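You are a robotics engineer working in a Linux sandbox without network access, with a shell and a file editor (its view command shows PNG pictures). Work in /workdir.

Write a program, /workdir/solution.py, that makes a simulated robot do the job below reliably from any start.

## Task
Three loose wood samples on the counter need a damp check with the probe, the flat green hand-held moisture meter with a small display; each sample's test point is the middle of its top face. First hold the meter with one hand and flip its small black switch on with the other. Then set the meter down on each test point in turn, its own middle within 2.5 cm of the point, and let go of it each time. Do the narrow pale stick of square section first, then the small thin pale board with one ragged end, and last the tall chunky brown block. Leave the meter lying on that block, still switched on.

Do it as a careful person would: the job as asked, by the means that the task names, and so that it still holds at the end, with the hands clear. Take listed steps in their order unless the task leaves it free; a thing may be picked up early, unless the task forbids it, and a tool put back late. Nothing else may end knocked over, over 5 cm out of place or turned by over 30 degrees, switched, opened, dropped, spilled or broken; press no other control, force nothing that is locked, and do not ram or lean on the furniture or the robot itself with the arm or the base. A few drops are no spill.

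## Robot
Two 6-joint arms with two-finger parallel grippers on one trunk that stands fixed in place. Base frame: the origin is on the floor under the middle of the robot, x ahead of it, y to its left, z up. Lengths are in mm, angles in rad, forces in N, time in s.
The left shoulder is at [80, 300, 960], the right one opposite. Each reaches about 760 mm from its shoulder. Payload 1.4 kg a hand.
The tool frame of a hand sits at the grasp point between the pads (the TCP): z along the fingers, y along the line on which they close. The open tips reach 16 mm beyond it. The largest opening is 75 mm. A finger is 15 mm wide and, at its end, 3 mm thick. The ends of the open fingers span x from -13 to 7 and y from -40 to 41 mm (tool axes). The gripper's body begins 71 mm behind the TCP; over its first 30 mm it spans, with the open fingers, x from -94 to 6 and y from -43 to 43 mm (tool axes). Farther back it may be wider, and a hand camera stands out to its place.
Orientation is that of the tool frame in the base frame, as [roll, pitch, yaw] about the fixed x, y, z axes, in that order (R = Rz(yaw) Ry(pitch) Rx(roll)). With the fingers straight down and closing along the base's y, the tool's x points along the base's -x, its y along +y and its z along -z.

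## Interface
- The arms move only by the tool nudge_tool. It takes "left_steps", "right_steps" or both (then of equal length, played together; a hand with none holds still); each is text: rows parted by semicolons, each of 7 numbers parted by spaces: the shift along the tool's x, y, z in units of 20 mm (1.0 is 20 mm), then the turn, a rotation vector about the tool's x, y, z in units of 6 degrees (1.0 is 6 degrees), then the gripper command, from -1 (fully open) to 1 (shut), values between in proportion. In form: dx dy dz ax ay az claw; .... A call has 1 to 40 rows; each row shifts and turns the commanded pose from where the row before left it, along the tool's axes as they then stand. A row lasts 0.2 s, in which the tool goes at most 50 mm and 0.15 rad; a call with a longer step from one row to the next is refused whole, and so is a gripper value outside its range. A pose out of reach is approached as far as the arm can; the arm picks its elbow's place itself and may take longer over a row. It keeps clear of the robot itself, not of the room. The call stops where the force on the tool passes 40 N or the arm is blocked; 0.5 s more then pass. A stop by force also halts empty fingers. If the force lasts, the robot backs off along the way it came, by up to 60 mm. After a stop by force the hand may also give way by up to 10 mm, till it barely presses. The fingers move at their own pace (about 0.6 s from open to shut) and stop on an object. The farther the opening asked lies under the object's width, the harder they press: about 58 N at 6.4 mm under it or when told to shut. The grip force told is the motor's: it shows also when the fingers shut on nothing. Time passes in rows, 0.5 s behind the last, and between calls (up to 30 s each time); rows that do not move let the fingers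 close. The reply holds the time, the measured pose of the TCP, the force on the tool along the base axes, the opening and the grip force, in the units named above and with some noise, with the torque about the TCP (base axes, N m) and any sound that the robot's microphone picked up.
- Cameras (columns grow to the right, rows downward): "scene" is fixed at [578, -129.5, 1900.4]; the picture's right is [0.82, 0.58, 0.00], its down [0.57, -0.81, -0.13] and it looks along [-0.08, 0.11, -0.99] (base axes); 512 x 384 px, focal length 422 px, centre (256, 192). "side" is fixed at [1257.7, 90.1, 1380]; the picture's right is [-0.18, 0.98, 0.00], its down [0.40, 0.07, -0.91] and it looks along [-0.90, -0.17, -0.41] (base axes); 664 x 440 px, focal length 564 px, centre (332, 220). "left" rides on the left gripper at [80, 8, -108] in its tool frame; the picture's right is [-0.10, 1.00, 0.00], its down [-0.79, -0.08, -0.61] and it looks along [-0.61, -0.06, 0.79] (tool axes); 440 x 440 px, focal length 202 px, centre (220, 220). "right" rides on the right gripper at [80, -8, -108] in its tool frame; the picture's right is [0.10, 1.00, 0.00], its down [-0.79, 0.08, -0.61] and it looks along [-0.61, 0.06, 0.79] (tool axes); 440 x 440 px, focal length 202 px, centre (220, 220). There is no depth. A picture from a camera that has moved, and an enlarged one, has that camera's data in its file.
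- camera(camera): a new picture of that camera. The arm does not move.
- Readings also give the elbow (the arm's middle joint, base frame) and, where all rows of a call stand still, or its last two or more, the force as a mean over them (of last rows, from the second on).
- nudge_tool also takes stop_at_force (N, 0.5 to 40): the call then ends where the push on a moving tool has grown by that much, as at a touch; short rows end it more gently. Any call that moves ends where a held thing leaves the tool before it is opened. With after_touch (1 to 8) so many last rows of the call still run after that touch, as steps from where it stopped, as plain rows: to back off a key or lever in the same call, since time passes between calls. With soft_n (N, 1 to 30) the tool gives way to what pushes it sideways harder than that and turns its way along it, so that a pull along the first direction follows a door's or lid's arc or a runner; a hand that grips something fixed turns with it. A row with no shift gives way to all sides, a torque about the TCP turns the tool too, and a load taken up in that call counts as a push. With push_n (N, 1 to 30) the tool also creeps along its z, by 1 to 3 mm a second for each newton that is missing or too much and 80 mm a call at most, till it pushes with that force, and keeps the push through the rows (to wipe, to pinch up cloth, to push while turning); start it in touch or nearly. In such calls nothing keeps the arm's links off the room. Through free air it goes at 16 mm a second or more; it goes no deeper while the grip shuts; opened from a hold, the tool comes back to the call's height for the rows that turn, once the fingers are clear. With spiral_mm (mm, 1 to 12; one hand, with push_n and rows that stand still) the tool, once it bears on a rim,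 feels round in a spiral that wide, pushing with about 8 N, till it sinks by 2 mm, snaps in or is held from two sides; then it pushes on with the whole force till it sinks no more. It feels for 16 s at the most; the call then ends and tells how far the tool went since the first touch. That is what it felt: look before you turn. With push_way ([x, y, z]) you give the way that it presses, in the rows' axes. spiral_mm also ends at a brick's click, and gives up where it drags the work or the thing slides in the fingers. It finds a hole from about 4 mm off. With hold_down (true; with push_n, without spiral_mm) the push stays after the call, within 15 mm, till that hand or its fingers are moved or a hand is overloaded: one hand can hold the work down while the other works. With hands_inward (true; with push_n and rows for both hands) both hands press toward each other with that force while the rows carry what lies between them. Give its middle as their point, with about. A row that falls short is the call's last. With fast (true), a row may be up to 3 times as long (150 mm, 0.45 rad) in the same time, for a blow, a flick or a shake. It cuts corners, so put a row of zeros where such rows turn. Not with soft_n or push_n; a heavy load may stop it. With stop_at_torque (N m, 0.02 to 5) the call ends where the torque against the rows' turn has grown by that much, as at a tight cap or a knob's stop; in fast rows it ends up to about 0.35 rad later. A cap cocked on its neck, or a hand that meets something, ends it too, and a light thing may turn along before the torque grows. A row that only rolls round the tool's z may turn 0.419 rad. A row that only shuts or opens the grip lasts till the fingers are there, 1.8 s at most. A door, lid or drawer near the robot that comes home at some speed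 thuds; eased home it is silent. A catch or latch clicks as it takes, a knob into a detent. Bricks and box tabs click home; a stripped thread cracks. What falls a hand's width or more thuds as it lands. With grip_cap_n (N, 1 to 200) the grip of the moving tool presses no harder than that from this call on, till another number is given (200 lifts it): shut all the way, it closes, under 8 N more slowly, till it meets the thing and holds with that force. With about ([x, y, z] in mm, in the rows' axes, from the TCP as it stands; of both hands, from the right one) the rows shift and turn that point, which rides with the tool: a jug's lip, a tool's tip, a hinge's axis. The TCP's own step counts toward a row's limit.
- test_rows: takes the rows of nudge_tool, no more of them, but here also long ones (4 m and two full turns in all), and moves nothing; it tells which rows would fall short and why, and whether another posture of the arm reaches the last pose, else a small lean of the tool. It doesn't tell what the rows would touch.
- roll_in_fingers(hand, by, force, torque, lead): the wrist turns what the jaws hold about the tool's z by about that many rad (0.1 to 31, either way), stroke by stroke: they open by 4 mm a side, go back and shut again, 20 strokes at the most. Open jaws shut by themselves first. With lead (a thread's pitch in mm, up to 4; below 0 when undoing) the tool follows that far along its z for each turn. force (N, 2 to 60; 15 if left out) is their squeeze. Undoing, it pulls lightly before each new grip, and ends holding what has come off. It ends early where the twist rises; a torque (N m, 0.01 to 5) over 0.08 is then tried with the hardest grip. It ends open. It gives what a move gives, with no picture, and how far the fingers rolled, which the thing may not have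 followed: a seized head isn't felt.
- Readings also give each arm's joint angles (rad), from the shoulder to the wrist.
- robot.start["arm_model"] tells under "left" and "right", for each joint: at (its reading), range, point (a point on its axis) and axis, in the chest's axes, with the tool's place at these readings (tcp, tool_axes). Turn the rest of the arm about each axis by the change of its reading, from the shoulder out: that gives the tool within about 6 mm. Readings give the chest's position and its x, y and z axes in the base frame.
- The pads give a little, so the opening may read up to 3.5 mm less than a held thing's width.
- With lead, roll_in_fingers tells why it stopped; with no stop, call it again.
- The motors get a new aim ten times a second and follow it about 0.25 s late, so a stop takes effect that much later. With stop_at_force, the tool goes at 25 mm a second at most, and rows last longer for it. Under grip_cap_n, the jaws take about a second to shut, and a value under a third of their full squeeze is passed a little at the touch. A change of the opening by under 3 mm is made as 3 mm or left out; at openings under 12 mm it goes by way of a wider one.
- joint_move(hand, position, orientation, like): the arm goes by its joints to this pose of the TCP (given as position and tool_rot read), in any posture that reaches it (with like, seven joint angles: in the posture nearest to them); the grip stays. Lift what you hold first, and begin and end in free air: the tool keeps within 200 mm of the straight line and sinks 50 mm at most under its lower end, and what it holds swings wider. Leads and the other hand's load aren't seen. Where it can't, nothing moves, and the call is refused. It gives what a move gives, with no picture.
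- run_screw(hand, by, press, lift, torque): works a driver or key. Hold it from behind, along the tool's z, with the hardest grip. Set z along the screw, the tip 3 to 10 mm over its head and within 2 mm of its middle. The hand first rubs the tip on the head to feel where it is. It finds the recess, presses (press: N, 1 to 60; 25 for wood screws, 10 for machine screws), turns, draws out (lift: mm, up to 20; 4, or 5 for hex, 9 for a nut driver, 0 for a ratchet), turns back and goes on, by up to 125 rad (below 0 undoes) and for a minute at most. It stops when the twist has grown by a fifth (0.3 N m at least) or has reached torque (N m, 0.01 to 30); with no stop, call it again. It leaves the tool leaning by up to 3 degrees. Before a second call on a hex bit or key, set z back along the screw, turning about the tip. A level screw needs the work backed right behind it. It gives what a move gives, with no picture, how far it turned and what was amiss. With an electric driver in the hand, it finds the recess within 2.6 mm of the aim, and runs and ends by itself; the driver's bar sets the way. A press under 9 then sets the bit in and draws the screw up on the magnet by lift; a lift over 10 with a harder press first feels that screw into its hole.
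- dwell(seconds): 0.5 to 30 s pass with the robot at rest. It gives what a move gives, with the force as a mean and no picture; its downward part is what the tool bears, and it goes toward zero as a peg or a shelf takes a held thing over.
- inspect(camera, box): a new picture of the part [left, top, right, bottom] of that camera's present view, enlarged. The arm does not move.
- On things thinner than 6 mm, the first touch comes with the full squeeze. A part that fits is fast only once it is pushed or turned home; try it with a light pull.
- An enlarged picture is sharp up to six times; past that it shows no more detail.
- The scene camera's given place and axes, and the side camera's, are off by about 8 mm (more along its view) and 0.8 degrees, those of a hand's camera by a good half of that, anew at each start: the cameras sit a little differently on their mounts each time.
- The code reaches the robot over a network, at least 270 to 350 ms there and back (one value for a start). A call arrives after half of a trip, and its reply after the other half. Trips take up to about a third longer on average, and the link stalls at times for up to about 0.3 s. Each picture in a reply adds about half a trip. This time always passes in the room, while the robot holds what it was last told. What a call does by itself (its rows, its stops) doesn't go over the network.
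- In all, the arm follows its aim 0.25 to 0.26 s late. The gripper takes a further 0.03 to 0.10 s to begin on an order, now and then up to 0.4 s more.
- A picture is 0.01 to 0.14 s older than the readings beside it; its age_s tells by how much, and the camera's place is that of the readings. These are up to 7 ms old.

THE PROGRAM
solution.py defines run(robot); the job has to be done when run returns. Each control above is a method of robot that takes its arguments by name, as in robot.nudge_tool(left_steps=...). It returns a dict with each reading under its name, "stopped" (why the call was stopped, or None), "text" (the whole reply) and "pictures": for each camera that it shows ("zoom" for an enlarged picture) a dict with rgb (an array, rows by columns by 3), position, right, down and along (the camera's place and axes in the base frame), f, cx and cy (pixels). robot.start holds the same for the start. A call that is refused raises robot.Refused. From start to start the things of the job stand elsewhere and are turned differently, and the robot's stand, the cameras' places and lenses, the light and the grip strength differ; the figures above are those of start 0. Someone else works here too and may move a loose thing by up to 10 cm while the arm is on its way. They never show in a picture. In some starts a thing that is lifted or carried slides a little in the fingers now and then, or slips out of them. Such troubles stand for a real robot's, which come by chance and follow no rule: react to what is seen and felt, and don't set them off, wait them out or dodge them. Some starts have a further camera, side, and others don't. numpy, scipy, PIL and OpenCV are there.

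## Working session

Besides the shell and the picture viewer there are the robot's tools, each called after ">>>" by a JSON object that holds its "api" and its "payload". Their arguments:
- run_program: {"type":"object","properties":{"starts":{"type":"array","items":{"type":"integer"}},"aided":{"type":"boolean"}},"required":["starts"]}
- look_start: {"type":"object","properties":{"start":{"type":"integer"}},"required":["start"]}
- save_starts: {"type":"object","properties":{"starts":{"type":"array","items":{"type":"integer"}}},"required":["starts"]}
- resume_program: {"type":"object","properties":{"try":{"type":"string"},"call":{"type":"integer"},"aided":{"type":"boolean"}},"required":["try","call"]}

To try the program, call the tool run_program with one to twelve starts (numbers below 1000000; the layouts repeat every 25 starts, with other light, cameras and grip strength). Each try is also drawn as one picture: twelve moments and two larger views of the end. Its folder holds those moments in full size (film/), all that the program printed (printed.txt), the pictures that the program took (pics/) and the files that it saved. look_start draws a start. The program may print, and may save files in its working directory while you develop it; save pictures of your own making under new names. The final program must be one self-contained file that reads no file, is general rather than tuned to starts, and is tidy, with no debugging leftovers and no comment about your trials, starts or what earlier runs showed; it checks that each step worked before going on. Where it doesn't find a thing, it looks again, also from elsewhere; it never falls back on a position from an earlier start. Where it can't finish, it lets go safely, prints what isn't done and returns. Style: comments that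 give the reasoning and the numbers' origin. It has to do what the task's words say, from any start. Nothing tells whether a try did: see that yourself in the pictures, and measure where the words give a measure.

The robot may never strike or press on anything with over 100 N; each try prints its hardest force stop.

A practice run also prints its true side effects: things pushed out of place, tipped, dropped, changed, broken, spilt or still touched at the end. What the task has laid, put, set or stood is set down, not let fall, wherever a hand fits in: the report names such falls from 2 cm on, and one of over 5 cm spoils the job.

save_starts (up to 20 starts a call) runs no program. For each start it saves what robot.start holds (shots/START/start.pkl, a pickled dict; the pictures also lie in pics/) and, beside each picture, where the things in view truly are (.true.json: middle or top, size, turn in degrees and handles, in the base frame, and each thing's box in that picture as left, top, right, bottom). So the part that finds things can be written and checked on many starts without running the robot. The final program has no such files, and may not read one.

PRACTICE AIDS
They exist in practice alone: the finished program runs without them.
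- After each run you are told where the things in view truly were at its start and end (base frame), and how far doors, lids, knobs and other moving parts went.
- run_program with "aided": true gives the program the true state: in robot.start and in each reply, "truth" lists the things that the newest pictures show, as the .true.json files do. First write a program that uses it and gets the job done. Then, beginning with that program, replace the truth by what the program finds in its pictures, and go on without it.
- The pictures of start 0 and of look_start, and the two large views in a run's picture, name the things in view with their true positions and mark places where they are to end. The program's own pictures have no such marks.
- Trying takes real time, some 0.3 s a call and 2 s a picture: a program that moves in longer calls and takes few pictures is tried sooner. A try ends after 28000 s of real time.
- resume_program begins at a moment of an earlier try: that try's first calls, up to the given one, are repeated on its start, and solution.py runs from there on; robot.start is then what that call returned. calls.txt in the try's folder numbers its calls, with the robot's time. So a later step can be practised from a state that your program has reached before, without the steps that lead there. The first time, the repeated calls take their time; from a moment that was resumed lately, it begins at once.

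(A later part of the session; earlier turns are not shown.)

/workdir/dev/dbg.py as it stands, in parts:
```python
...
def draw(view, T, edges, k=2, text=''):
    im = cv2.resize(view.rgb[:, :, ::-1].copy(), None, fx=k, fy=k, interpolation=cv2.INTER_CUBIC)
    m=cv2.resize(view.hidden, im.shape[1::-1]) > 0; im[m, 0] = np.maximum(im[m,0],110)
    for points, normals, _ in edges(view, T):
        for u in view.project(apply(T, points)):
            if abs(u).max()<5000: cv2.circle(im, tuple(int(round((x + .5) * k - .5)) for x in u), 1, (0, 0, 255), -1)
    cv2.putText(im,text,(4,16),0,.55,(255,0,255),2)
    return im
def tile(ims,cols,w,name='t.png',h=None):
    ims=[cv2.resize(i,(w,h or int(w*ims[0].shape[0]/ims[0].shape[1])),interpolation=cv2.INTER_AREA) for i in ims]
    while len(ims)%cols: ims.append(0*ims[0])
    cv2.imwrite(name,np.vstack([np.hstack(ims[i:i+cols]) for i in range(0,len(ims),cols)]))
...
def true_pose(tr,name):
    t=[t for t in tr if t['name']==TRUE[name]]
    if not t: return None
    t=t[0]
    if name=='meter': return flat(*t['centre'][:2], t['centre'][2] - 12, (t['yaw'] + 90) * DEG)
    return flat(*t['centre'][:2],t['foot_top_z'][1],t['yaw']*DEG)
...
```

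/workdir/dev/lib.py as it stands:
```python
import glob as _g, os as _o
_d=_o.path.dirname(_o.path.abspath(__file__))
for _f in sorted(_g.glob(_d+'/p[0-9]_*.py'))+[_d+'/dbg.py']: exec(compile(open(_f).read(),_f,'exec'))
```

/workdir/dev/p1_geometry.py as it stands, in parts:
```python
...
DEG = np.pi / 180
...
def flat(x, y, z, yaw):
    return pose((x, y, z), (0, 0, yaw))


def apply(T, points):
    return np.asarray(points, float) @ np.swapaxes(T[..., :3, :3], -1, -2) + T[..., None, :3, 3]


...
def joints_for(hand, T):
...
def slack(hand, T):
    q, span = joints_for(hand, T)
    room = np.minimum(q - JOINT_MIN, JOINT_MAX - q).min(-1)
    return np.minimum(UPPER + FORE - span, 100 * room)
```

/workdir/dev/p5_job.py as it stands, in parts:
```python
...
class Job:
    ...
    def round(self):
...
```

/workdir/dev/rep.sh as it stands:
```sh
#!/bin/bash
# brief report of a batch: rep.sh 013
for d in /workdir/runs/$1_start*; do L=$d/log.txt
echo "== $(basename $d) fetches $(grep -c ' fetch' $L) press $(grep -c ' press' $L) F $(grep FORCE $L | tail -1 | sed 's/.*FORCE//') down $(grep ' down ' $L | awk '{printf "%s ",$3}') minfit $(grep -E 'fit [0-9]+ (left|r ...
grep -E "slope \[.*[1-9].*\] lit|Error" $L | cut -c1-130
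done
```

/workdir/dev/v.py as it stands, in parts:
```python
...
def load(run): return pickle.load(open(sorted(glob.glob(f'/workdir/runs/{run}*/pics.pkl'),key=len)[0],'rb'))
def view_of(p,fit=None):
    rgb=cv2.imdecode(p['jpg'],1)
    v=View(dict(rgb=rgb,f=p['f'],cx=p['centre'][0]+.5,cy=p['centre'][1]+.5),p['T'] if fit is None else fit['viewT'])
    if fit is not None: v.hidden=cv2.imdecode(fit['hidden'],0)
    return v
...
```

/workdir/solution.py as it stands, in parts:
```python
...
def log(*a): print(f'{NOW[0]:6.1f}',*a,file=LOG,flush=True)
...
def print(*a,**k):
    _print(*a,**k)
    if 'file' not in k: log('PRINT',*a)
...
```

>>> {"api": "run_program", "payload": {"starts": [1,3,4,5,7,8,9,13], "aided": true}}

```text
start 1: the program ran to its end; ended at 223 s after 180 calls; force stops 0; side effects: none; picture: runs/014_start1/film.png
truly, at the start (base frame, mm): moisture meter middle [549.0, 146.0, 912.0], turned -90.0 degrees; meter switch middle [504.0, 146.0, 929.0], turned to -0.0 degrees (shut 0.0, open 50.0); pale offcut middle [737.0, 292.0, 919.0], turned 123.0 degrees; rough trim block middle [596.0, -76.0, 909.0], turned -71.0 degrees; oak block middle [626.0, -314.0, 940.0], turned 81.0 degrees; left bar drawer middle [723.0, 280.0, 760.0], slid to 0.0 (shut 0.0, open 360.0); middle bar drawer middle [723.0, -224.0, 760.0], slid to 0.0 (shut 0.0, open 360.0); pen switch middle [780.0, 173.0, 924.0], turned to -0.0 degrees (shut 0.0, open 50.0); voltage pen middle [781.0, 118.0, 910.0], turned -90.0 degrees; staple gun middle [807.0, -173.0, 912.0], turned -90.0 degrees
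truly, at the end (base frame, mm): moisture meter middle [796.0, 319.0, 933.0], turned -88.0 degrees; meter switch middle [765.0, 324.0, 961.0], turned to 50.0 degrees (shut 0.0, open 50.0); pale offcut middle [737.0, 292.0, 919.0], turned 123.0 degrees; rough trim block middle [596.0, -76.0, 909.0], turned -71.0 degrees; oak block middle [626.0, -314.0, 940.0], turned 81.0 degrees
truly, parts that move: meter switch turns from 0 (shut) to 50 (open) degrees: -0 at the start, -0 to 50 on the way, 50 at the end; left bar drawer slides from 0 (shut) to 360 (open) mm: 0 at the start, 0 to 0 on the way, 0 at the end; middle bar drawer slides from 0 (shut) to 360 (open) mm: 0 at the start, 0 to 0 on the way, 0 at the end; pen switch turns from 0 (shut) to 50 (open) degrees: -0 at the start, -0 to -0 on the way, -0 at the end; battery flap turns from 0 (shut) to 110 (open) degrees: -0 at the start, -0 to -0 on the way, -0 at the end; detector test button slides from 0 (shut) to 3 (open) mm: -0 at the start, -0 to -0 on the way, -0 at the end; pack release button turns from 0 (shut) to 18 (open) degrees: -0 at the start, -0 to -0 on the way, -0 at the end; pack release button turns from 0 (shut) to 18 (open) degrees: -0 at the start, -0 to -0 on the way, -0 at the end
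Setback: the meter is out of reach
Setback: the meter is out of reach
Setback: the meter is out of reach
Setback: the meter is out of reach
Setback: the meter is out of reach
Setback: the meter is out of reach
Not done: testing the stick, testing the board, testing the block

start 3: the program ran to its end; ended at 405 s after 291 calls; force stops 0; side effects: none; picture: runs/014_start3/film.png
truly, at the start (base frame, mm): moisture meter middle [561.0, 19.0, 912.0], turned -90.0 degrees; meter switch middle [516.0, 19.0, 929.0], turned to -0.0 degrees (shut 0.0, open 50.0); pale offcut middle [520.0, 183.0, 919.0], turned 128.0 degrees; rough trim block middle [486.0, -56.0, 909.0], turned 4.0 degrees; oak block middle [505.0, -154.0, 940.0], turned 150.0 degrees; left bar drawer middle [623.0, 280.0, 760.0], slid to 0.0 (shut 0.0, open 360.0); middle bar drawer middle [623.0, -224.0, 760.0], slid to 0.0 (shut 0.0, open 360.0); pen switch middle [680.0, 173.0, 924.0], turned to -0.0 degrees (shut 0.0, open 50.0); voltage pen middle [681.0, 118.0, 910.0], turned -90.0 degrees; staple gun middle [707.0, -173.0, 912.0], turned -90.0 degrees
truly, at the end (base frame, mm): moisture meter middle [509.0, -154.0, 992.0], turned -115.0 degrees; meter switch middle [474.0, -138.0, 1009.0], turned to 50.0 degrees (shut 0.0, open 50.0); pale offcut middle [519.0, 183.0, 919.0], turned 128.0 degrees; rough trim block middle [487.0, -58.0, 909.0], turned 4.0 degrees; oak block middle [505.0, -154.0, 940.0], turned 150.0 degrees
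truly, parts that move: meter switch turns from 0 (shut) to 50 (open) degrees: -0 at the start, -0 to 50 on the way, 50 at the end; left bar drawer slides from 0 (shut) to 360 (open) mm: 0 at the start, 0 to 0 on the way, 0 at the end; middle bar drawer slides from 0 (shut) to 360 (open) mm: 0 at the start, 0 to 0 on the way, 0 at the end; pen switch turns from 0 (shut) to 50 (open) degrees: -0 at the start, -0 to -0 on the way, -0 at the end; battery flap turns from 0 (shut) to 110 (open) degrees: -0 at the start, -0 to -0 on the way, -0 at the end; detector test button slides from 0 (shut) to 3 (open) mm: -0 at the start, -0 to -0 on the way, -0 at the end; staple lever turns from 0 (shut) to 18 (open) degrees: -0 at the start, -0 to -0 on the way, -0 at the end; pack release button turns from 0 (shut) to 18 (open) degrees: -0 at the start, -0 to -0 on the way, -0 at the end
Setback: the arm was stopped: stopped in row 8 (left hand): the held thing left the tool; the commanded pose is now the measured one
Setback: the meter has turned in the hand
Setback: the arm was stopped: stopped in row 1 (left hand): the held thing left the tool; the commanded pose is now the measured one
Setback: the meter is not where it was
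Done: the meter is on, has lain on the stick and the board, and lies on the block.
stick stick at [-2. -5.  0.] tilt 0 sw 50.0; board board at [-1. -2.  0.] tilt 0 sw 50.0; board board at [-1. -2.  0.] tilt 0 sw 50.0; block block at [-4. -2.  0.] tilt 0 sw 50.0

start 4: the program ran to its end; ended at 379 s after 274 calls; force stops 0; side effects: none; picture: runs/014_start4/film.png
truly, at the start (base frame, mm): moisture meter middle [606.0, 17.0, 912.0], turned -90.0 degrees; meter switch middle [561.0, 17.0, 929.0], turned to -0.0 degrees (shut 0.0, open 50.0); pale offcut middle [543.0, 199.0, 919.0], turned 113.0 degrees; rough trim block middle [527.0, -140.0, 909.0], turned 81.0 degrees; oak block middle [591.0, -258.0, 940.0], turned 177.0 degrees; middle bar drawer middle [723.0, -324.0, 760.0], slid to 0.0 (shut 0.0, open 360.0); left bar drawer middle [723.0, 181.0, 760.0], slid to 0.0 (shut 0.0, open 360.0); staple gun middle [807.0, -273.0, 912.0], turned -90.0 degrees; nine volt battery middle [790.0, -107.0, 908.0], turned -90.0 degrees; pen switch middle [780.0, 73.0, 924.0], turned to -0.0 degrees (shut 0.0, open 50.0)
truly, at the end (base frame, mm): moisture meter middle [593.0, -261.0, 992.0], turned -99.0 degrees; meter switch middle [555.0, -254.0, 1009.0], turned to 50.0 degrees (shut 0.0, open 50.0); pale offcut middle [543.0, 199.0, 919.0], turned 113.0 degrees; rough trim block middle [527.0, -140.0, 909.0], turned 81.0 degrees; oak block middle [591.0, -258.0, 940.0], turned 177.0 degrees
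truly, parts that move: meter switch turns from 0 (shut) to 50 (open) degrees: -0 at the start, -0 to 50 on the way, 50 at the end; middle bar drawer slides from 0 (shut) to 360 (open) mm: 0 at the start, 0 to 0 on the way, 0 at the end; left bar drawer slides from 0 (shut) to 360 (open) mm: 0 at the start, 0 to 0 on the way, 0 at the end; pen switch turns from 0 (shut) to 50 (open) degrees: -0 at the start, -0 to -0 on the way, -0 at the end; battery flap turns from 0 (shut) to 110 (open) degrees: -0 at the start, -0 to -0 on the way, -0 at the end; detector test button slides from 0 (shut) to 3 (open) mm: -0 at the start, -0 to -0 on the way, -0 at the end; pack release button turns from 0 (shut) to 18 (open) degrees: -0 at the start, -0 to -0 on the way, -0 at the end; staple lever turns from 0 (shut) to 18 (open) degrees: -0 at the start, -0 to -0 on the way, -0 at the end
Setback: the meter is not where it was
Setback: the board is not where it was
Done: the meter is on, has lain on the stick and the board, and lies on the block.
stick stick at [-2. -1.  0.] tilt 0 sw 50.0; board board at [-14.  -1.   0.] tilt 0 sw 50.0; block block at [-2.  3.  0.] tilt 0 sw 50.0

start 5: the program ran to its end; ended at 2235 s after 1551 calls; force stops 0; side effects: none; picture: runs/014_start5/film.png
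truly, at the start (base frame, mm): moisture meter middle [558.0, 208.0, 912.0], turned -90.0 degrees; meter switch middle [513.0, 208.0, 929.0], turned to -0.0 degrees (shut 0.0, open 50.0); pale offcut middle [580.0, 404.0, 919.0], turned -38.0 degrees; rough trim block middle [486.0, -38.0, 909.0], turned 158.0 degrees; oak block middle [504.0, -170.0, 940.0], turned -18.0 degrees; left bar drawer middle [623.0, 331.0, 760.0], slid to 0.0 (shut 0.0, open 360.0); middle bar drawer middle [623.0, -174.0, 760.0], slid to 0.0 (shut 0.0, open 360.0); pen switch middle [680.0, 223.0, 924.0], turned to -0.0 degrees (shut 0.0, open 50.0); voltage pen middle [681.0, 168.0, 910.0], turned -90.0 degrees; staple gun middle [707.0, -123.0, 912.0], turned -90.0 degrees
truly, at the end (base frame, mm): moisture meter middle [491.0, 109.0, 912.0], turned -110.0 degrees; meter switch middle [455.0, 122.0, 929.0], turned to 50.0 degrees (shut 0.0, open 50.0); pale offcut middle [580.0, 404.0, 919.0], turned -38.0 degrees; rough trim block middle [486.0, -38.0, 909.0], turned 158.0 degrees; oak block middle [504.0, -170.0, 940.0], turned -18.0 degrees
truly, parts that move: meter switch turns from 0 (shut) to 50 (open) degrees: -0 at the start, -0 to 50 on the way, 50 at the end; left bar drawer slides from 0 (shut) to 360 (open) mm: 0 at the start, 0 to 0 on the way, 0 at the end; middle bar drawer slides from 0 (shut) to 360 (open) mm: 0 at the start, 0 to 0 on the way, 0 at the end; pen switch turns from 0 (shut) to 50 (open) degrees: -0 at the start, -0 to -0 on the way, -0 at the end; battery flap turns from 0 (shut) to 110 (open) degrees: -0 at the start, -0 to -0 on the way, -0 at the end; detector test button slides from 0 (shut) to 3 (open) mm: -0 at the start, -0 to -0 on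 the way, -0 at the end; pack release button turns from 0 (shut) to 18 (open) degrees: -0 at the start, -0 to -0 on the way, -0 at the end; staple lever turns from 0 (shut) to 18 (open) degrees: -0 at the start, -0 to -0 on the way, -0 at the end
hand): the arm was blocked; the commanded pose is now the measured one
Setback: the arm was stopped: stopped in row 3 (right hand): the arm was blocked; the commanded pose is now the measured one
Setback: the arm was stopped: stopped in row 3 (right hand): the arm was blocked; the commanded pose is now the measured one
Setback: the arm was stopped: stopped in row 3 (right hand): the arm was blocked; the commanded pose is now the measured one
Setback: the arm was stopped: stopped in row 3 (right hand): the arm was blocked; the commanded pose is now the measured one
Setback: the arm was stopped: stopped in row 3 (right hand): the arm was blocked; the commanded pose is now the measured one
Setback: the arm was stopped: stopped in row 3 (right hand): the arm was blocked; the commanded pose is now the measured one
Setback: the arm was stopped: stopped in row 3 (right hand): the arm was blocked; the commanded pose is now the measured one
Setback: the arm was stopped: stopped in row 3 (right hand): the arm was blocked; the commanded pose is now the measured one
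Setback: the arm was stopped: stopped in row 3 (right hand): the arm was blocked; the commanded pose is now the measured one
Setback: the arm was stopped: stopped in row 3 (right hand): the arm was blocked; the commanded pose is now the measured one
Setback: the arm was stopped: stopped in row 3 (right hand): the arm was blocked; the commanded pose is now the measured one
Setback: the arm was stopped: stopped in row 3 (right hand): the arm was blocked; the commanded pose is now the measured one
Setback: the arm was stopped: stopped in row 3 (right hand): the arm was blocked; the commanded pose is now the measured one
Setback: the arm was stopped: stopped in row 3 (right hand): the arm was blocked; the commanded pose is now the measured one
Setback: the arm was stopped: stopped in row 3 (right hand): the arm was blocked; the commanded pose is now the measured one
Setback: the arm was stopped: stopped in row 3 (right hand): the arm was blocked; the commanded pose is now the measured one
Setback: the arm was stopped: stopped in row 3 (right hand): the arm was blocked; the commanded pose is now the measured one
Setback: the arm was stopped: stopped in row 3 (right hand): the arm was blocked; the commanded pose is now the measured one
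Not done: switching the meter on, testing the stick, testing the board, testing the block
stick stick at [-2. -3.  0.] tilt 0 sw 50.0; board board at [-2. -2.  0.] tilt 0 sw 50.0

start 7: the program ran to its end; ended at 354 s after 269 calls; force stops 0; side effects: none; picture: runs/014_start7/film.png
truly, at the start (base frame, mm): moisture meter middle [479.0, 176.0, 912.0], turned -90.0 degrees; meter switch middle [434.0, 176.0, 929.0], turned to -0.0 degrees (shut 0.0, open 50.0); pale offcut middle [516.0, 332.0, 919.0], turned -84.0 degrees; rough trim block middle [518.0, 46.0, 909.0], turned 56.0 degrees; oak block middle [538.0, -289.0, 940.0], turned 66.0 degrees; middle bar drawer middle [573.0, -224.0, 760.0], slid to 0.0 (shut 0.0, open 360.0); left bar drawer middle [573.0, 280.0, 760.0], slid to 0.0 (shut 0.0, open 360.0); pen switch middle [630.0, 173.0, 924.0], turned to -0.0 degrees (shut 0.0, open 50.0); voltage pen middle [631.0, 118.0, 910.0], turned -90.0 degrees; staple gun middle [657.0, -173.0, 912.0], turned -90.0 degrees; nine volt battery middle [640.0, -7.0, 908.0], turned -90.0 degrees; battery flap middle [695.0, 100.0, 935.0], turned to -0.0 degrees (shut 0.0, open 110.0); staple lever middle [721.0, -178.0, 912.0], turned to -0.0 degrees (shut 0.0, open 18.0); pack release button middle [729.0, 315.0, 911.0], turned to -0.0 degrees (shut 0.0, open 18.0)
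truly, at the end (base frame, mm): moisture meter middle [543.0, -289.0, 992.0], turned -82.0 degrees; meter switch middle [505.0, -294.0, 1009.0], turned to 50.0 degrees (shut 0.0, open 50.0); pale offcut middle [516.0, 332.0, 919.0], turned -84.0 degrees; rough trim block middle [518.0, 46.0, 909.0], turned 56.0 degrees; oak block middle [538.0, -289.0, 940.0], turned 66.0 degrees; pen switch middle [630.0, 173.0, 924.0], turned to -0.0 degrees (shut 0.0, open 50.0); left bar drawer middle [573.0, 280.0, 760.0], slid to 0.0 (shut 0.0, open 360.0)
truly, parts that move: meter switch turns from 0 (shut) to 50 (open) degrees: -0 at the start, -0 to 50 on the way, 50 at the end; middle bar drawer slides from 0 (shut) to 360 (open) mm: 0 at the start, 0 to 0 on the way, 0 at the end; left bar drawer slides from 0 (shut) to 360 (open) mm: 0 at the start, 0 to 0 on the way, 0 at the end; pen switch turns from 0 (shut) to 50 (open) degrees: -0 at the start, -0 to -0 on the way, -0 at the end; battery flap turns from 0 (shut) to 110 (open) degrees: -0 at the start, -0 to -0 on the way, -0 at the end; staple lever turns from 0 (shut) to 18 (open) degrees: -0 at the start, -0 to -0 on the way, -0 at the end; pack release button turns from 0 (shut) to 18 (open) degrees: -0 at the start, -0 to -0 on the way, -0 at the end; detector test button slides from 0 (shut) to 3 (open) mm: -0 at the start, -0 to -0 on the way, -0 at the end
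Setback: the arm was stopped: stopped in row 7 (left hand): the held thing left the tool; the commanded pose is now the measured one
Setback: the arm was stopped: stopped in row 1 (left hand): the held thing left the tool; the commanded pose is now the measured one
Done: the meter is on, has lain on the stick and the board, and lies on the block.
stick stick at [-1. -3.  0.] tilt 0 sw 50.0; board board at [-3.  2.  0.] tilt 0 sw 50.0; block block at [-5.  1.  0.] tilt 0 sw 50.0

start 8: the program ran to its end; ended at 274 s after 201 calls; force stops 0; side effects: none; picture: runs/014_start8/film.png
truly, at the start (base frame, mm): moisture meter middle [547.0, 120.0, 912.0], turned -90.0 degrees; meter switch middle [502.0, 120.0, 929.0], turned to -0.0 degrees (shut 0.0, open 50.0); pale offcut middle [486.0, 380.0, 919.0], turned -61.0 degrees; rough trim block middle [430.0, -3.0, 909.0], turned -66.0 degrees; oak block middle [553.0, -67.0, 940.0], turned 46.0 degrees; left bar drawer middle [623.0, 331.0, 760.0], slid to 0.0 (shut 0.0, open 360.0); middle bar drawer middle [623.0, -174.0, 760.0], slid to 0.0 (shut 0.0, open 360.0); pen switch middle [680.0, 223.0, 924.0], turned to -0.0 degrees (shut 0.0, open 50.0); voltage pen middle [681.0, 168.0, 910.0], turned -90.0 degrees; staple gun middle [707.0, -123.0, 912.0], turned -90.0 degrees
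truly, at the end (base frame, mm): moisture meter middle [547.0, -67.0, 992.0], turned -81.0 degrees; meter switch middle [509.0, -73.0, 1009.0], turned to 50.0 degrees (shut 0.0, open 50.0); pale offcut middle [486.0, 380.0, 919.0], turned -61.0 degrees; rough trim block middle [430.0, -3.0, 909.0], turned -66.0 degrees; oak block middle [553.0, -67.0, 940.0], turned 46.0 degrees
truly, parts that move: meter switch turns from 0 (shut) to 50 (open) degrees: -0 at the start, -0 to 50 on the way, 50 at the end; left bar drawer slides from 0 (shut) to 360 (open) mm: 0 at the start, 0 to 0 on the way, 0 at the end; middle bar drawer slides from 0 (shut) to 360 (open) mm: 0 at the start, 0 to 0 on the way, 0 at the end; pen switch turns from 0 (shut) to 50 (open) degrees: -0 at the start, -0 to -0 on the way, -0 at the end; battery flap turns from 0 (shut) to 110 (open) degrees: -0 at the start, -0 to -0 on the way, -0 at the end; detector test button slides from 0 (shut) to 3 (open) mm: -0 at the start, -0 to -0 on the way, -0 at the end; staple lever turns from 0 (shut) to 18 (open) degrees: -0 at the start, -0 to -0 on the way, -0 at the end; pack release button turns from 0 (shut) to 18 (open) degrees: -0 at the start, -0 to -0 on the way, -0 at the end
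Done: the meter is on, has lain on the stick and the board, and lies on the block.
stick stick at [-3. -4.  0.] tilt 0 sw 50.0; board board at [ 3. -6.  0.] tilt 0 sw 50.0; block block at [ 6. -1.  0.] tilt 0 sw 50.0

start 9: the program ran to its end; ended at 285 s after 210 calls; force stops 0; side effects: none; picture: runs/014_start9/film.png
truly, at the start (base frame, mm): moisture meter middle [566.0, 94.0, 912.0], turned -90.0 degrees; meter switch middle [521.0, 94.0, 929.0], turned to -0.0 degrees (shut 0.0, open 50.0); pale offcut middle [461.0, 221.0, 919.0], turned 95.0 degrees; rough trim block middle [586.0, -85.0, 909.0], turned 155.0 degrees; oak block middle [604.0, -288.0, 940.0], turned -112.0 degrees; middle bar drawer middle [623.0, -274.0, 760.0], slid to 0.0 (shut 0.0, open 360.0); left bar drawer middle [623.0, 230.0, 760.0], slid to 0.0 (shut 0.0, open 360.0); staple gun middle [707.0, -223.0, 912.0], turned -90.0 degrees; pen switch middle [680.0, 123.0, 924.0], turned to -0.0 degrees (shut 0.0, open 50.0); voltage pen middle [681.0, 68.0, 910.0], turned -90.0 degrees
truly, at the end (base frame, mm): moisture meter middle [609.0, -290.0, 992.0], turned -115.0 degrees; meter switch middle [574.0, -274.0, 1009.0], turned to 50.0 degrees (shut 0.0, open 50.0); pale offcut middle [461.0, 221.0, 919.0], turned 95.0 degrees; rough trim block middle [586.0, -85.0, 909.0], turned 155.0 degrees; oak block middle [604.0, -288.0, 940.0], turned -112.0 degrees
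truly, parts that move: meter switch turns from 0 (shut) to 50 (open) degrees: -0 at the start, -0 to 50 on the way, 50 at the end; middle bar drawer slides from 0 (shut) to 360 (open) mm: 0 at the start, 0 to 0 on the way, 0 at the end; left bar drawer slides from 0 (shut) to 360 (open) mm: 0 at the start, 0 to 0 on the way, 0 at the end; pen switch turns from 0 (shut) to 50 (open) degrees: -0 at the start, -0 to -0 on the way, -0 at the end; battery flap turns from 0 (shut) to 110 (open) degrees: -0 at the start, -0 to -0 on the way, -0 at the end; detector test button slides from 0 (shut) to 3 (open) mm: -0 at the start, -0 to -0 on the way, -0 at the end; pack release button turns from 0 (shut) to 18 (open) degrees: -0 at the start, -0 to -0 on the way, -0 at the end; staple lever turns from 0 (shut) to 18 (open) degrees: -0 at the start, -0 to -0 on the way, -0 at the end
Done: the meter is on, has lain on the stick and the board, and lies on the block.
stick stick at [-8. -5.  0.] tilt 0 sw 50.0; board board at [-1.  5.  0.] tilt 0 sw 50.0; block block at [-5. -0.  0.] tilt 0 sw 50.0

start 13: the program ran to its end; ended at 2023 s after 1462 calls; force stops 0; side effects: none; picture: runs/014_start13/film.png
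truly, at the start (base frame, mm): moisture meter middle [626.0, 69.0, 912.0], turned -90.0 degrees; meter switch middle [581.0, 69.0, 929.0], turned to -0.0 degrees (shut 0.0, open 50.0); pale offcut middle [715.0, 151.0, 919.0], turned 4.0 degrees; rough trim block middle [604.0, -58.0, 909.0], turned 84.0 degrees; oak block middle [587.0, -202.0, 940.0], turned 136.0 degrees; middle bar drawer middle [773.0, -274.0, 760.0], slid to 0.0 (shut 0.0, open 360.0); left bar drawer middle [773.0, 230.0, 760.0], slid to 0.0 (shut 0.0, open 360.0)
truly, at the end (base frame, mm): moisture meter middle [726.0, 152.0, 950.0], turned -98.0 degrees; meter switch middle [688.0, 157.0, 967.0], turned to 50.0 degrees (shut 0.0, open 50.0); pale offcut middle [715.0, 151.0, 919.0], turned 4.0 degrees; rough trim block middle [605.0, -59.0, 909.0], turned 84.0 degrees; oak block middle [587.0, -202.0, 940.0], turned 136.0 degrees
truly, parts that move: meter switch turns from 0 (shut) to 50 (open) degrees: -0 at the start, -0 to 50 on the way, 50 at the end; middle bar drawer slides from 0 (shut) to 360 (open) mm: 0 at the start, 0 to 0 on the way, 0 at the end; left bar drawer slides from 0 (shut) to 360 (open) mm: 0 at the start, 0 to 0 on the way, 0 at the end; pen switch turns from 0 (shut) to 50 (open) degrees: -0 at the start, -0 to -0 on the way, -0 at the end; battery flap turns from 0 (shut) to 110 (open) degrees: -0 at the start, -0 to -0 on the way, -0 at the end; detector test button slides from 0 (shut) to 3 (open) mm: -0 at the start, -0 to -0 on the way, -0 at the end; pack release button turns from 0 (shut) to 18 (open) degrees: -0 at the start, -0 to -0 on the way, -0 at the end; driver trigger slides from 0 (shut) to 7 (open) mm: -0 at the start, -0 to -0 on the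 way, -0 at the end
Setback: the meter is not where it was
Setback: the arm was stopped: stopped in row 4 (left hand): the held thing left the tool; the commanded pose is now the measured one
Setback: the fingers did not get down beside the meter
Setback: the fingers did not get down beside the meter
Setback: the arm was stopped: stopped in row 7 (left hand): the held thing left the tool; the commanded pose is now the measured one
Not done: testing the stick, testing the board, testing the block
stick stick at [2. 4. 0.] tilt 0 sw -0.0; stick stick at [-0.  1.  0.] tilt 0 sw 50.0; board board at [-5.  1.  0.] tilt 0 sw 50.0; stick stick at [-8. -4.  0.] tilt 0 sw 50.0; board board at [-12.  -5.   0.] tilt 0 sw 50.0; stick stick at [-10.   1.   0.] tilt 0 sw 50.0; board board at [-12.  -4.   0.] tilt 0 sw 50.0; stick stick at [-23.   2.   0.] tilt 0 sw 50.0; stick stick at [-7. 10.  0.] tilt 0 sw 50.0; stick stick at [-7. 10.  0.] tilt 0 sw 50.0; stick stick at [-7. 10.  0.] tilt 0 sw 50.0; board board at [-12.   5.   0.] tilt 0 sw 50.0; stick stick at [-10.   6.   0.] tilt 0 sw 50.0; board board at [-12.  -6.   0.] tilt 0 sw 50.0; board board at [-30. -23.   0.] tilt 0 sw 50.0; stick stick at [-9. -1.  0.] tilt 0 sw 50.0; board board at [-10.  -2.   0.] tilt 0 sw 50.0
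```

```bash
cd /workdir/dev; ./rep.sh 014 | cut -c1-200; echo; grep -v -E "fit |sample |route" ../runs/014_start1/log.txt | cut -c1-170 | head -50
```

```text
== 014_start1 fetches 8 press 1 F  6 pt [-42.2   5.7  37.5] sw 50.0 down 17.8 4.0  minfit 0.78 
 197.2   under None slope [-11.5  18.3] lit True | stick at [-60. -25.  17.] tilt 21 sw 50.0
 197.2   under None slope [-11.1  18.4] lit True | stick at [-60. -25.  17.] tilt 21 sw 50.0
 197.2   under None slope [-11.5  18.3] lit True | stick at [-60. -25.  17.] tilt 21 sw 50.0
 197.2   under None slope [-11.1  18.4] lit True | stick at [-60. -25.  17.] tilt 21 sw 50.0
 197.2   under None slope [-11.1  18.4] lit True | stick at [-60. -25.  17.] tilt 21 sw 50.0
 197.2   under None slope [-11.1  18.4] lit True | stick at [-60. -25.  17.] tilt 21 sw 50.0
== 014_start13 fetches 30 press 1 F  6 pt [-43.2   9.3  32.2] sw 50.0 down 15.6 2.5 16.2 19.3 3.4 -1.9 17.4 2.7 0.6 16.8 7.1 0.7 18.2 0.9 -0.1 Setback: Setback: 3.3 16.9 20.5 2.6 0.9 16.9 3.1 1.3 15.9
== 014_start3 fetches 6 press 1 F  6 pt [-44.1   6.7  36.4] sw 50.0 down 3.9 0.3 -5.0  minfit 0.78 0.64 0.75 
== 014_start4 fetches 5 press 1 F  12 pt [-45.7   5.8  34. ] sw 50.0 down 16.3 2.3 7.2 0.9  minfit 0.63 0.60 0.87 
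== 014_start5 fetches 11 press 23 F  18 pt [-47.4   3.1  31.5] sw 50.0 down 2.9 1.5 17.4 21.6 42.6 46.2 48.3 44.2 50.5 36.7 22.4  minfit 0.84 0.63 
== 014_start7 fetches 5 press 1 F  10 pt [-35.5   4.1  37.3] sw 50.0 down 0.9 2.3 3.5  minfit 0.84 0.64 0.73 
== 014_start8 fetches 3 press 1 F  6 pt [-44.7   8.6  35.5] sw 50.0 down 2.2 3.7 -4.0  minfit 0.87 0.63 0.52 
== 014_start9 fetches 3 press 1 F  10 pt [-43.3   8.5  32.1] sw 50.0 down 0.1 6.3 1.4  minfit 0.73 0.64 0.84 

  15.1 survey
  15.1    ink 3 scene 0.0 -0.0
  15.1   err stick [-1. -1.  0.] board [-1.  8.  0.] block [-4. 12.  0.] meter [1. 3. 0.]
  15.1   under None slope [0. 0.] lit False | board at [  47. -222.   19.] tilt 0 sw -0.0
  15.1 fetch
  44.7    ink 16 left 0.0 -0.0
  47.4    ink 17 left 0.0 -0.0
  47.4   held left [  5.6   0.4  18.6  -0.2 155.   -0. ] skew [-1.9  1.4  3.8] shift [ 0.1  5.7 -1.2] w 52.9
  47.4 flip left right
  50.0    ink 18 left 0.0 -0.0
  64.2    ink 22 left 0.0 -0.0
  78.6 press left right
  84.1    !! {'heard': 'click'} None
  91.5    ink 30 left 0.254 50.0
 105.2 deliver left
 109.2    ink 37 left 0.535 50.0
 114.2    ink 38 left 0.533 50.0
 115.9 touch_down left [571.7  246.43 918.47] 888.4703842339139
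 121.8   down 17.8 [566.5 246.4 900.7   0.1  -0.9   0.1]
 133.7 survey
 133.7    ink 40 scene 0.612 50.0
 133.7   err stick [-1. -1.  0.] board [-1.  8.  0.] block [-4. 12.  0.] meter [1. 2. 0.]
 133.7   under None slope [0. 0.] lit True | stick at [173.  52.  38.] tilt 0 sw 50.0
 133.7 fetch
 157.4    ink 53 left 0.0 50.0
 160.2    ink 54 left 0.0 50.0
 160.2   held left [-42.3   1.7  17.9  -0.3 128.9  -0.4] skew [-2.2  2.3  3.8] shift [ 9.1  4.3 -4.4] w 47.1
 160.2 deliver left
 166.8    ink 58 left 0.0 50.0
 171.4    ink 66 left 0.0 50.0
 176.4    ink 67 left 0.0 50.0
 178.1 touch_down left [697.19 292.8  955.86] 942.8592441217726
 185.3   down 4.0 [748.  291.4 944.1   0.1  -2.8   0.1]
 197.2 survey
 197.2    ink 69 scene 0.606 50.0
 197.2   err stick [-2. -1.  0.] board [-1.  8.  0.] block [-4. 12.  0.] meter [-5. -4. -0.]
 197.2   under None slope [-11.5  18.3] lit True | stick at [-60. -25.  17.] tilt 21 sw 50.0
 197.2 fetch
 197.2 PRINT Setback: the meter is out of reach
 197.2 survey
 197.2    ink 75 scene 0.606 50.0
 197.2   err stick [-2. -1.  0.] board [-1.  8.  0.] block [-4. 12.  0.] meter [-5. -3. -0.]
 197.2   under None slope [-11.1  18.4] lit True | stick at [-60. -25.  17.] tilt 21 sw 50.0
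 197.2 fetch
 197.2 PRINT Setback: the meter is out of reach
 197.2 survey
 197.2    ink 81 scene 0.604 50.0
 197.2   err stick [-2. -1.  0.] board [-1.  8.  0.] block [-4. 12.  0.] meter [-5. -4. -0.]
 197.2   under None slope [-11.5  18.3] lit True | stick at [-60. -25.  17.] tilt 21 sw 50.0
 197.2 fetch
```

```bash
cd /workdir/dev; awk '$1>=160 && $1<=197.3' ../runs/014_start1/log.txt | head -32 | cut -c1-130; cat > mv.py <<'E'
import sys
from lib import *
M=pickle.load(open(f'/workdir/runs/{sys.argv[1]}/moves.pkl','rb'))
for m in M:
    if float(sys.argv[2])<=m['t']<=float(sys.argv[3]): print(m['t'],m['hand'][0],m['n'],'read',m['read'][:3,3].round(1),'lag',(m['aim']-m['read'])[:3,3].round(1),'F',m['F'],'slack',slack(m['hand'],m['read']).round(0),'q',joints_for(m['hand'],m['read'])[0].round(2) if len(sys.argv)>4 else '')
E
python3 mv.py 014_start1 170 198; python3 v.py 014_start1 58,66,67,69 4 400; ls ../runs/014_start1/film
```

```text
 160.2    fit 54 left meter 0.89 [-1.5  0.2 -0.7  0.2  0.6 -0.6] 
 160.2    ink 54 left 0.0 50.0
 160.2   held left [-42.3   1.7  17.9  -0.3 128.9  -0.4] skew [-2.2  2.3  3.8] shift [ 9.1  4.3 -4.4] w 47.1
 160.2 deliver left
 160.2    fit 55 scene stick 0.83 [  4.7 -13.2 -20.6  -0.6  -0.3   0.1] 
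 160.2      sample stick agree 0.83 shown 1.00 off 2
 160.2    fit 56 scene board 0.82 [  1.2  -4.6 -15.4  -0.3  -0.1   0. ] 
 160.2      sample board agree 0.82 shown 1.00 off 8
 160.2    fit 57 scene block 0.94 [ -0.8  -8.9 -28.5   0.   -0.6  -0. ] 
 160.2      sample block agree 0.94 shown 1.00 off 13
 160.2 sight_sample left stick [739.5 290.9 938.    0.    0.    0. ]
 166.8    fit 58 left meter 0.83 [-0.8 -0.2 -0.4  0.1  0.5 -0.1] 
 166.8    ink 58 left 0.0 50.0
 166.8    fit 59 scene stick 0.71 [ 2.4 -3.7 -5.3 -1.2 -0.3  0.2] 
 166.8      sample stick agree 0.71 shown 0.60 off 2
 166.8    fit 60 scene board 0.82 [  1.1  -4.7 -15.8  -0.4   0.   -0. ] 
 166.8      sample board agree 0.82 shown 1.00 off 8
 166.8    fit 61 scene block 0.94 [ -0.7  -9.  -28.9   0.   -0.6  -0. ] 
 166.8      sample block agree 0.94 shown 1.00 off 13
 166.8    fit 62 left stick 0.78 [  2.5 -15.4  -0.6  -1.4  -0.9  -0.4] 
 171.4    fit 63 scene stick 0.74 [ 2.3 -3.3 -4.6 -1.2 -0.3  0.2] 
 171.4      sample stick agree 0.74 shown 0.58 off 2
 171.4    fit 64 scene board 0.83 [  1.1  -4.7 -15.7  -0.3   0.   -0. ] 
 171.4      sample board agree 0.83 shown 1.00 off 8
 171.4    fit 65 scene block 0.94 [ -0.7  -9.  -28.9   0.   -0.6  -0. ] 
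 171.4      sample block agree 0.94 shown 1.00 off 13
 171.4    fit 66 left meter 0.83 [ 0.9  0.1 -0.3 -0.   0.3 -0.1] 
 171.4    ink 66 left 0.0 50.0
 176.4    fit 67 left meter 0.81 [-0.2 -0.   0.5  0.2 -0.4  0.1] 
 176.4    ink 67 left 0.0 50.0
 178.1 touch_down left [697.19 292.8  955.86] 942.8592441217726
 185.3   down 4.0 [748.  291.4 944.1   0.1  -2.8   0.1]
171.4 l 3 read [698.7 297.4 992.3] lag [ 6.   2.  10.3] F [-11.8, 0.1, -4.5] slack 22.0 q 
175.4 l 4 read [699.5 298.4 969.3] lag [ 4.7  1.1 25. ] F [3.1, -0.4, -0.7] slack 30.0 q 
176.4 l 1 read [698.4 297.4 972.9] lag [ 4.6  0.5 24.9] F [15.5, -0.2, 0.8] slack 33.0 q 
178.1 l 2 read [698.8 297.7 970. ] lag [6.2 0.6 7.5] F [-6.9, -0.1, -1.0] slack 32.0 q 
179.4 l 2 read [700.3 298.1 968.5] lag [4.7 0.2 5. ] F [5.4, -0.8, 1.7] slack 33.0 q 
180.6 l 2 read [699.7 298.  962.2] lag [5.3 0.3 7.3] F [1.2, 0.0, 0.7] slack 35.0 q 
181.8 l 2 read [702.3 297.9 961.7] lag [2.1 0.2 3.8] F [3.0, 0.8, 1.0] slack 36.0 q 
183.0 l 2 read [705.6 297.8 962.1] lag [-1.2  0.3 -0.6] F [6.4, -0.2, 2.2] slack 37.0 q 
184.2 l 2 read [707.7 297.6 962.4] lag [-3.3  0.5 -4.9] F [11.9, -0.5, 4.3] slack 38.0 q 
185.3 l 1 read [706.4 298.1 962.6] lag [-2.  -0.   2.9] F [1.8, 0.0, -1.6] slack 38.0 q 
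186.7 l 2 read [706.4 297.8 962.4] lag [-2.   0.3  3.1] F [-0.6, -0.4, -0.9] slack 37.0 q 
189.1 l 8 read [ 703.5  297.5 1018.4] lag [-0.2  0.6 -6. ] F [-7.5, -0.7, -2.1] slack 20.0 q 
190.9 l 5 read [ 703.5  297.3 1040.3] lag [-0.1  0.8 -5.1] F [-9.8, 0.1, -2.5] slack 9.0 q 
197.2 l 27 read [ 291.2  362.4 1106. ] lag [-3.3  1.4 -2.9] F [1.1, -0.9, 2.4] slack 72.0 q 
00_0s.png
01_21s.png
02_39s.png
03_68s.png
04_95s.png
05_123s.png
06_137s.png
07_171s.png
08_201s.png
09_209s.png
10_215s.png
11_223s.png
```

View /workdir/dev/t.png

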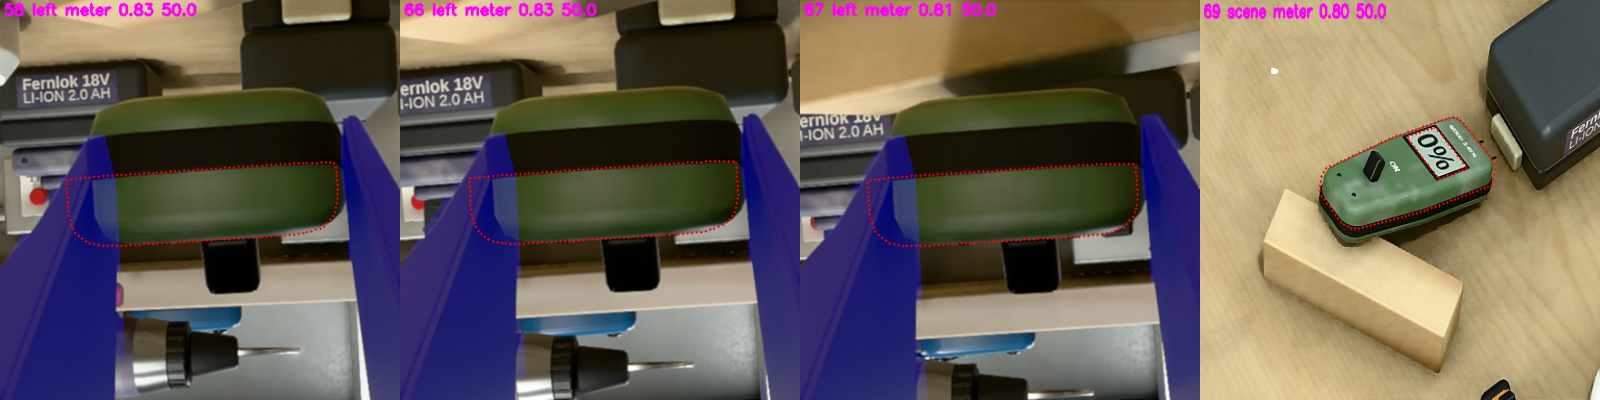

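```bash
cd /workdir/dev; cat > t_place.py <<'E'
from v import *
import re
# believed vs true meter pose (relative to the sample) at the last look before each set-down on a sample
for d in sorted(sum([glob.glob(f'/workdir/runs/{a}_start*') for a in sys.argv[1:]],[])):
    P=pickle.load(open(d+'/pics.pkl','rb')); name=None; k=0
    for l in open(d+'/log.txt'):
        w=l.split()
        if len(w)<2: continue
        if w[1]=='deliver': name=None; bear=None
        if w[1]=='err': err={n:np.array(v.split(),float) for n,v in re.findall(r'(\w+) \[([^\]]*)\]',l)}
        if w[1]=='held': held=np.array(re.findall(r'\[([^\]]*)\]',l)[0].split(),float)
        if w[1]=='sight_sample': name=w[3]
        if w[1]=='fit' and w[3]!='scene':
            if w[4]=='meter': last=int(w[2])
            else: bear=(int(w[2]),w[5],np.array(re.findall(r'\[([^\]]*)\]',l)[0].split(),float))
        if w[1]=='touch_down' and name: goal=np.array(re.findall(r'\[([^\]]*)\]',l)[0].split(),float)
        if w[1]=='down' and name:
            p=P[last]; f=max(p['fits'],key=lambda f:f['agree']); tr=list(p['truth'].values()); M=true_pose(tr,'meter'); S=true_pose(tr,name)
            e=(f['T']-M)[:3,3]-err[name]; dn=np.array(re.findall(r'\[([^\]]*)\]',l)[0].split(),float)
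            print(d[-7:],w[0],name,'grip',held[0],round(180-held[4]),'believed-true',e.round(0),'bear',bear and (bear[0],bear[1],bear[2][:3]),'drift',(apply(flat(*dn[:3],dn[5]*DEG),[(-4,0,0)])[0]-S[:3,3]-err[name])[:2].round(0),'z',w[2])
            k+=1
            if k>7: break
E
python3 t_place.py 012 014
```

```text
Traceback (most recent call last):
  File "/workdir/dev/t_place.py", line 16, in <module>
    if w[1]=='touch_down' and name: goal=np.array(re.findall(r'\[([^\]]*)\]',l)[0].split(),float)
                                                  ~~~~~~~~~~~~~~~~~~~~~~~~~~~~~^^^
IndexError: list index out of range
```

```bash
cd /workdir/dev; sed -i "/w\[1\]=='touch_down'/d" t_place.py; python3 t_place.py 012 014 2>&1 | cut -c1-170 | sed 's/array//; s/  */ /g'
```

```text
_start0 375.7 stick grip -37.3 47 believed-true [-5. 3. 3.] bear (139, '0.91', ([-3.3, -3.7, -1. ])) drift [ 1. -1.] z 4.3
_start0 483.3 board grip -41.7 50 believed-true [-4. -1. 7.] bear (181, '0.87', ([ 4. , -0.6, -1.1])) drift [ 5. -2.] z 6.3
_start0 552.0 block grip -12.5 50 believed-true [-1. -1. 1.] bear (209, '0.82', ([-2.7, -4.1, -0.6])) drift [ 1. -0.] z 1.5
_start2 126.8 stick grip 5.2 34 believed-true [-0. 1. 4.] bear (39, '0.95', ([-0.5, -0. , -7.8])) drift [ 2. -1.] z 4.7
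_start2 184.2 board grip 5.6 46 believed-true [3. 1. 2.] bear (67, '0.73', ([3.2, 1.4, 1.6])) drift [-0. -0.] z 3.8
_start2 248.7 block grip 6.1 35 believed-true [-0. 0. 3.] bear (95, '0.94', ([-1.4, 1.8, -1.4])) drift [-4. -1.] z 3.7
_start6 121.7 stick grip 20.3 24 believed-true [ 2. -5. -1.] bear (40, '0.70', ([ 0.5, 2.5, -1.6])) drift [-0. 1.] z -1.8
_start6 178.3 board grip 4.9 25 believed-true [ 6. -0. -0.] bear (68, '0.81', ([-6.5, 3.4, 0.5])) drift [0. 1.] z 0.0
_start6 242.0 block grip 6.5 40 believed-true [ 1. -1. 4.] bear (96, '0.91', ([ 1.4, 0.5, -6.4])) drift [-0. -1.] z 4.1
_start1 185.3 stick grip -42.3 51 believed-true [-9. -3. 4.] bear (62, '0.78', ([ 2.5, -15.4, -0.6])) drift [8. 0.] z 4.0
start13 157.6 stick grip -46.2 49 believed-true [6. 4. 2.] bear (60, '0.86', ([-0.5, -2.5, 4.7])) drift [-1. 0.] z 2.5
start13 463.4 stick grip -42.2 51 believed-true [4. 0. 3.] bear (165, '0.82', ([-1.3, 4.3, 1.4])) drift [1. 1.] z 3.4
start13 539.7 board grip -45.0 49 believed-true [ 4. -3. -4.] bear (193, '0.63', ([-0.4, 2. , 2.3])) drift [ 5. -4.] z -1.9
start13 683.4 stick grip -36.4 49 believed-true [-5. -0. 1.] bear (245, '0.88', ([0.5, 3.6, 5.7])) drift [-0. 1.] z 2.7
start13 755.4 board grip -23.1 55 believed-true [-4. -6. -0.] bear (273, '0.71', ([ 0.8, -1.6, 0.7])) drift [ 4. -2.] z 0.6
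start13 895.5 stick grip -37.9 51 believed-true [-6. -1. 4.] bear (325, '0.73', ([2.4, 2.6, 3.9])) drift [0. 0.] z 7.1
start13 966.5 board grip -24.2 56 believed-true [-3. -4. -1.] bear (353, '0.70', ([ 2.7, -0.6, -2.2])) drift [ 4. -3.] z 0.7
start13 1105.1 stick grip -36.1 52 believed-true [-11. 3. -1.] bear (405, '0.64', ([ 3.1, -0.5, 7.2])) drift [ 8. -0.] z 0.9
_start3 238.0 stick grip 5.5 25 believed-true [ 3. -6. 5.] bear (85, '0.78', ([ 2.6, 1.8, -5.5])) drift [ 3. -1.] z 3.9
_start3 304.1 board grip -23.0 40 believed-true [ 2. -2. 1.] bear (113, '0.64', ([-1.8, 8.9, -0.9])) drift [ 2. -1.] z 0.3
_start3 391.6 block grip -28.6 44 believed-true [ 2. -3. -5.] bear (148, '0.75', ([-0.4, 0.1, 0.9])) drift [2. 0.] z -5.0
_start4 229.5 stick grip 17.2 29 believed-true [3. 3. 0.] bear (72, '0.63', ([-1.1, 4.6, 0.3])) drift [-0. 1.] z 2.3
_start4 290.1 board grip -13.3 50 believed-true [-4. 2. 6.] bear (100, '0.60', ([-5.7, 4.3, 2.3])) drift [ 4. -5.] z 7.2
_start4 365.7 block grip -9.6 50 believed-true [ 6. 1. -2.] bear (134, '0.87', ([3.5, 2.2, 4.7])) drift [6. 1.] z 0.9
_start5 132.1 stick grip 20.5 35 believed-true [ 2. -1. 2.] bear (40, '0.84', ([ 5.6, -4.1, 0.3])) drift [-1. -0.] z 2.9
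_start5 200.2 board grip 5.7 40 believed-true [ 3. -3. 0.] bear (68, '0.63', ([ 2.8, 4.5, -4. ])) drift [ 1. -1.] z 1.5
_start7 165.4 stick grip 7.5 24 believed-true [ 1. -0. -0.] bear (55, '0.84', ([ 4.5, -0.1, 1.3])) drift [-2. 0.] z 0.9
_start7 274.6 board grip 6.4 41 believed-true [ 7. -1. -1.] bear (102, '0.64', ([ 0.2, 5.8, -18.6])) drift [ 7. -5.] z 2.3
_start7 341.7 block grip 4.1 45 believed-true [ 7. -1. 1.] bear (130, '0.73', ([-5.1, 12.4, 2. ])) drift [7. 0.] z 3.5
_start8 132.2 stick grip 18.4 30 believed-true [ 1. -4. 1.] bear (38, '0.87', ([18.2, -4.8, -4.9])) drift [1. 1.] z 2.2
_start8 193.8 board grip 20.4 24 believed-true [ 4. -7. 2.] bear (66, '0.63', ([-11.6, 7.6, 5.8])) drift [-1. 1.] z 3.7
_start8 259.8 block grip -9.7 45 believed-true [13. 1. -4.] bear (94, '0.52', ([-7.7, 2.7, 6.6])) drift [2. 1.] z -4.0
_start9 134.6 stick grip 4.7 30 believed-true [ 1. -5. -1.] bear (40, '0.73', ([ 7.4, -1. , -1.6])) drift [ 6. -1.] z 0.1
_start9 200.6 board grip -20.5 51 believed-true [6. 1. 4.] bear (68, '0.64', ([5.3, 5.9, 1.1])) drift [ 2. -2.] z 6.3
_start9 272.1 block grip 4.3 50 believed-true [ 3. -1. -0.] bear (96, '0.84', ([0.6, 3. , 0.1])) drift [ 4. -1.] z 1.4
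```

```bash
cd /workdir/dev; cat > t_hover.py <<'E'
from v import *
import re
def hovers(runs):
  for d in sorted(sum([glob.glob(f'/workdir/runs/{a}_start*') for a in runs],[])):
    P=pickle.load(open(d+'/pics.pkl','rb')); name=None; k=0
    for l in open(d+'/log.txt'):
        w=l.split()
        if len(w)<2: continue
        if w[1]=='deliver': name=None
        if w[1]=='sight_sample': name=w[3]; hand=w[2]; pic=None
        if w[1]=='fit' and w[3]=='scene' and w[4]==name: pic=int(w[2])
        if w[1]=='down' and name and pic:
            k+=1
            if k<=3: yield d,P,pic,name,hand
if __name__=='__main__':
    ims=[draw(view_of(P[i],P[i]['fits'][0]),np.eye(4),lambda v,T:[],1,f'{d[-7:]} {n}') for d,P,i,n,h in hovers(['014'])]
    tile(ims[:24],8,200,h=170)
E
python3 t_hover.py
```

```text
(no output)
```

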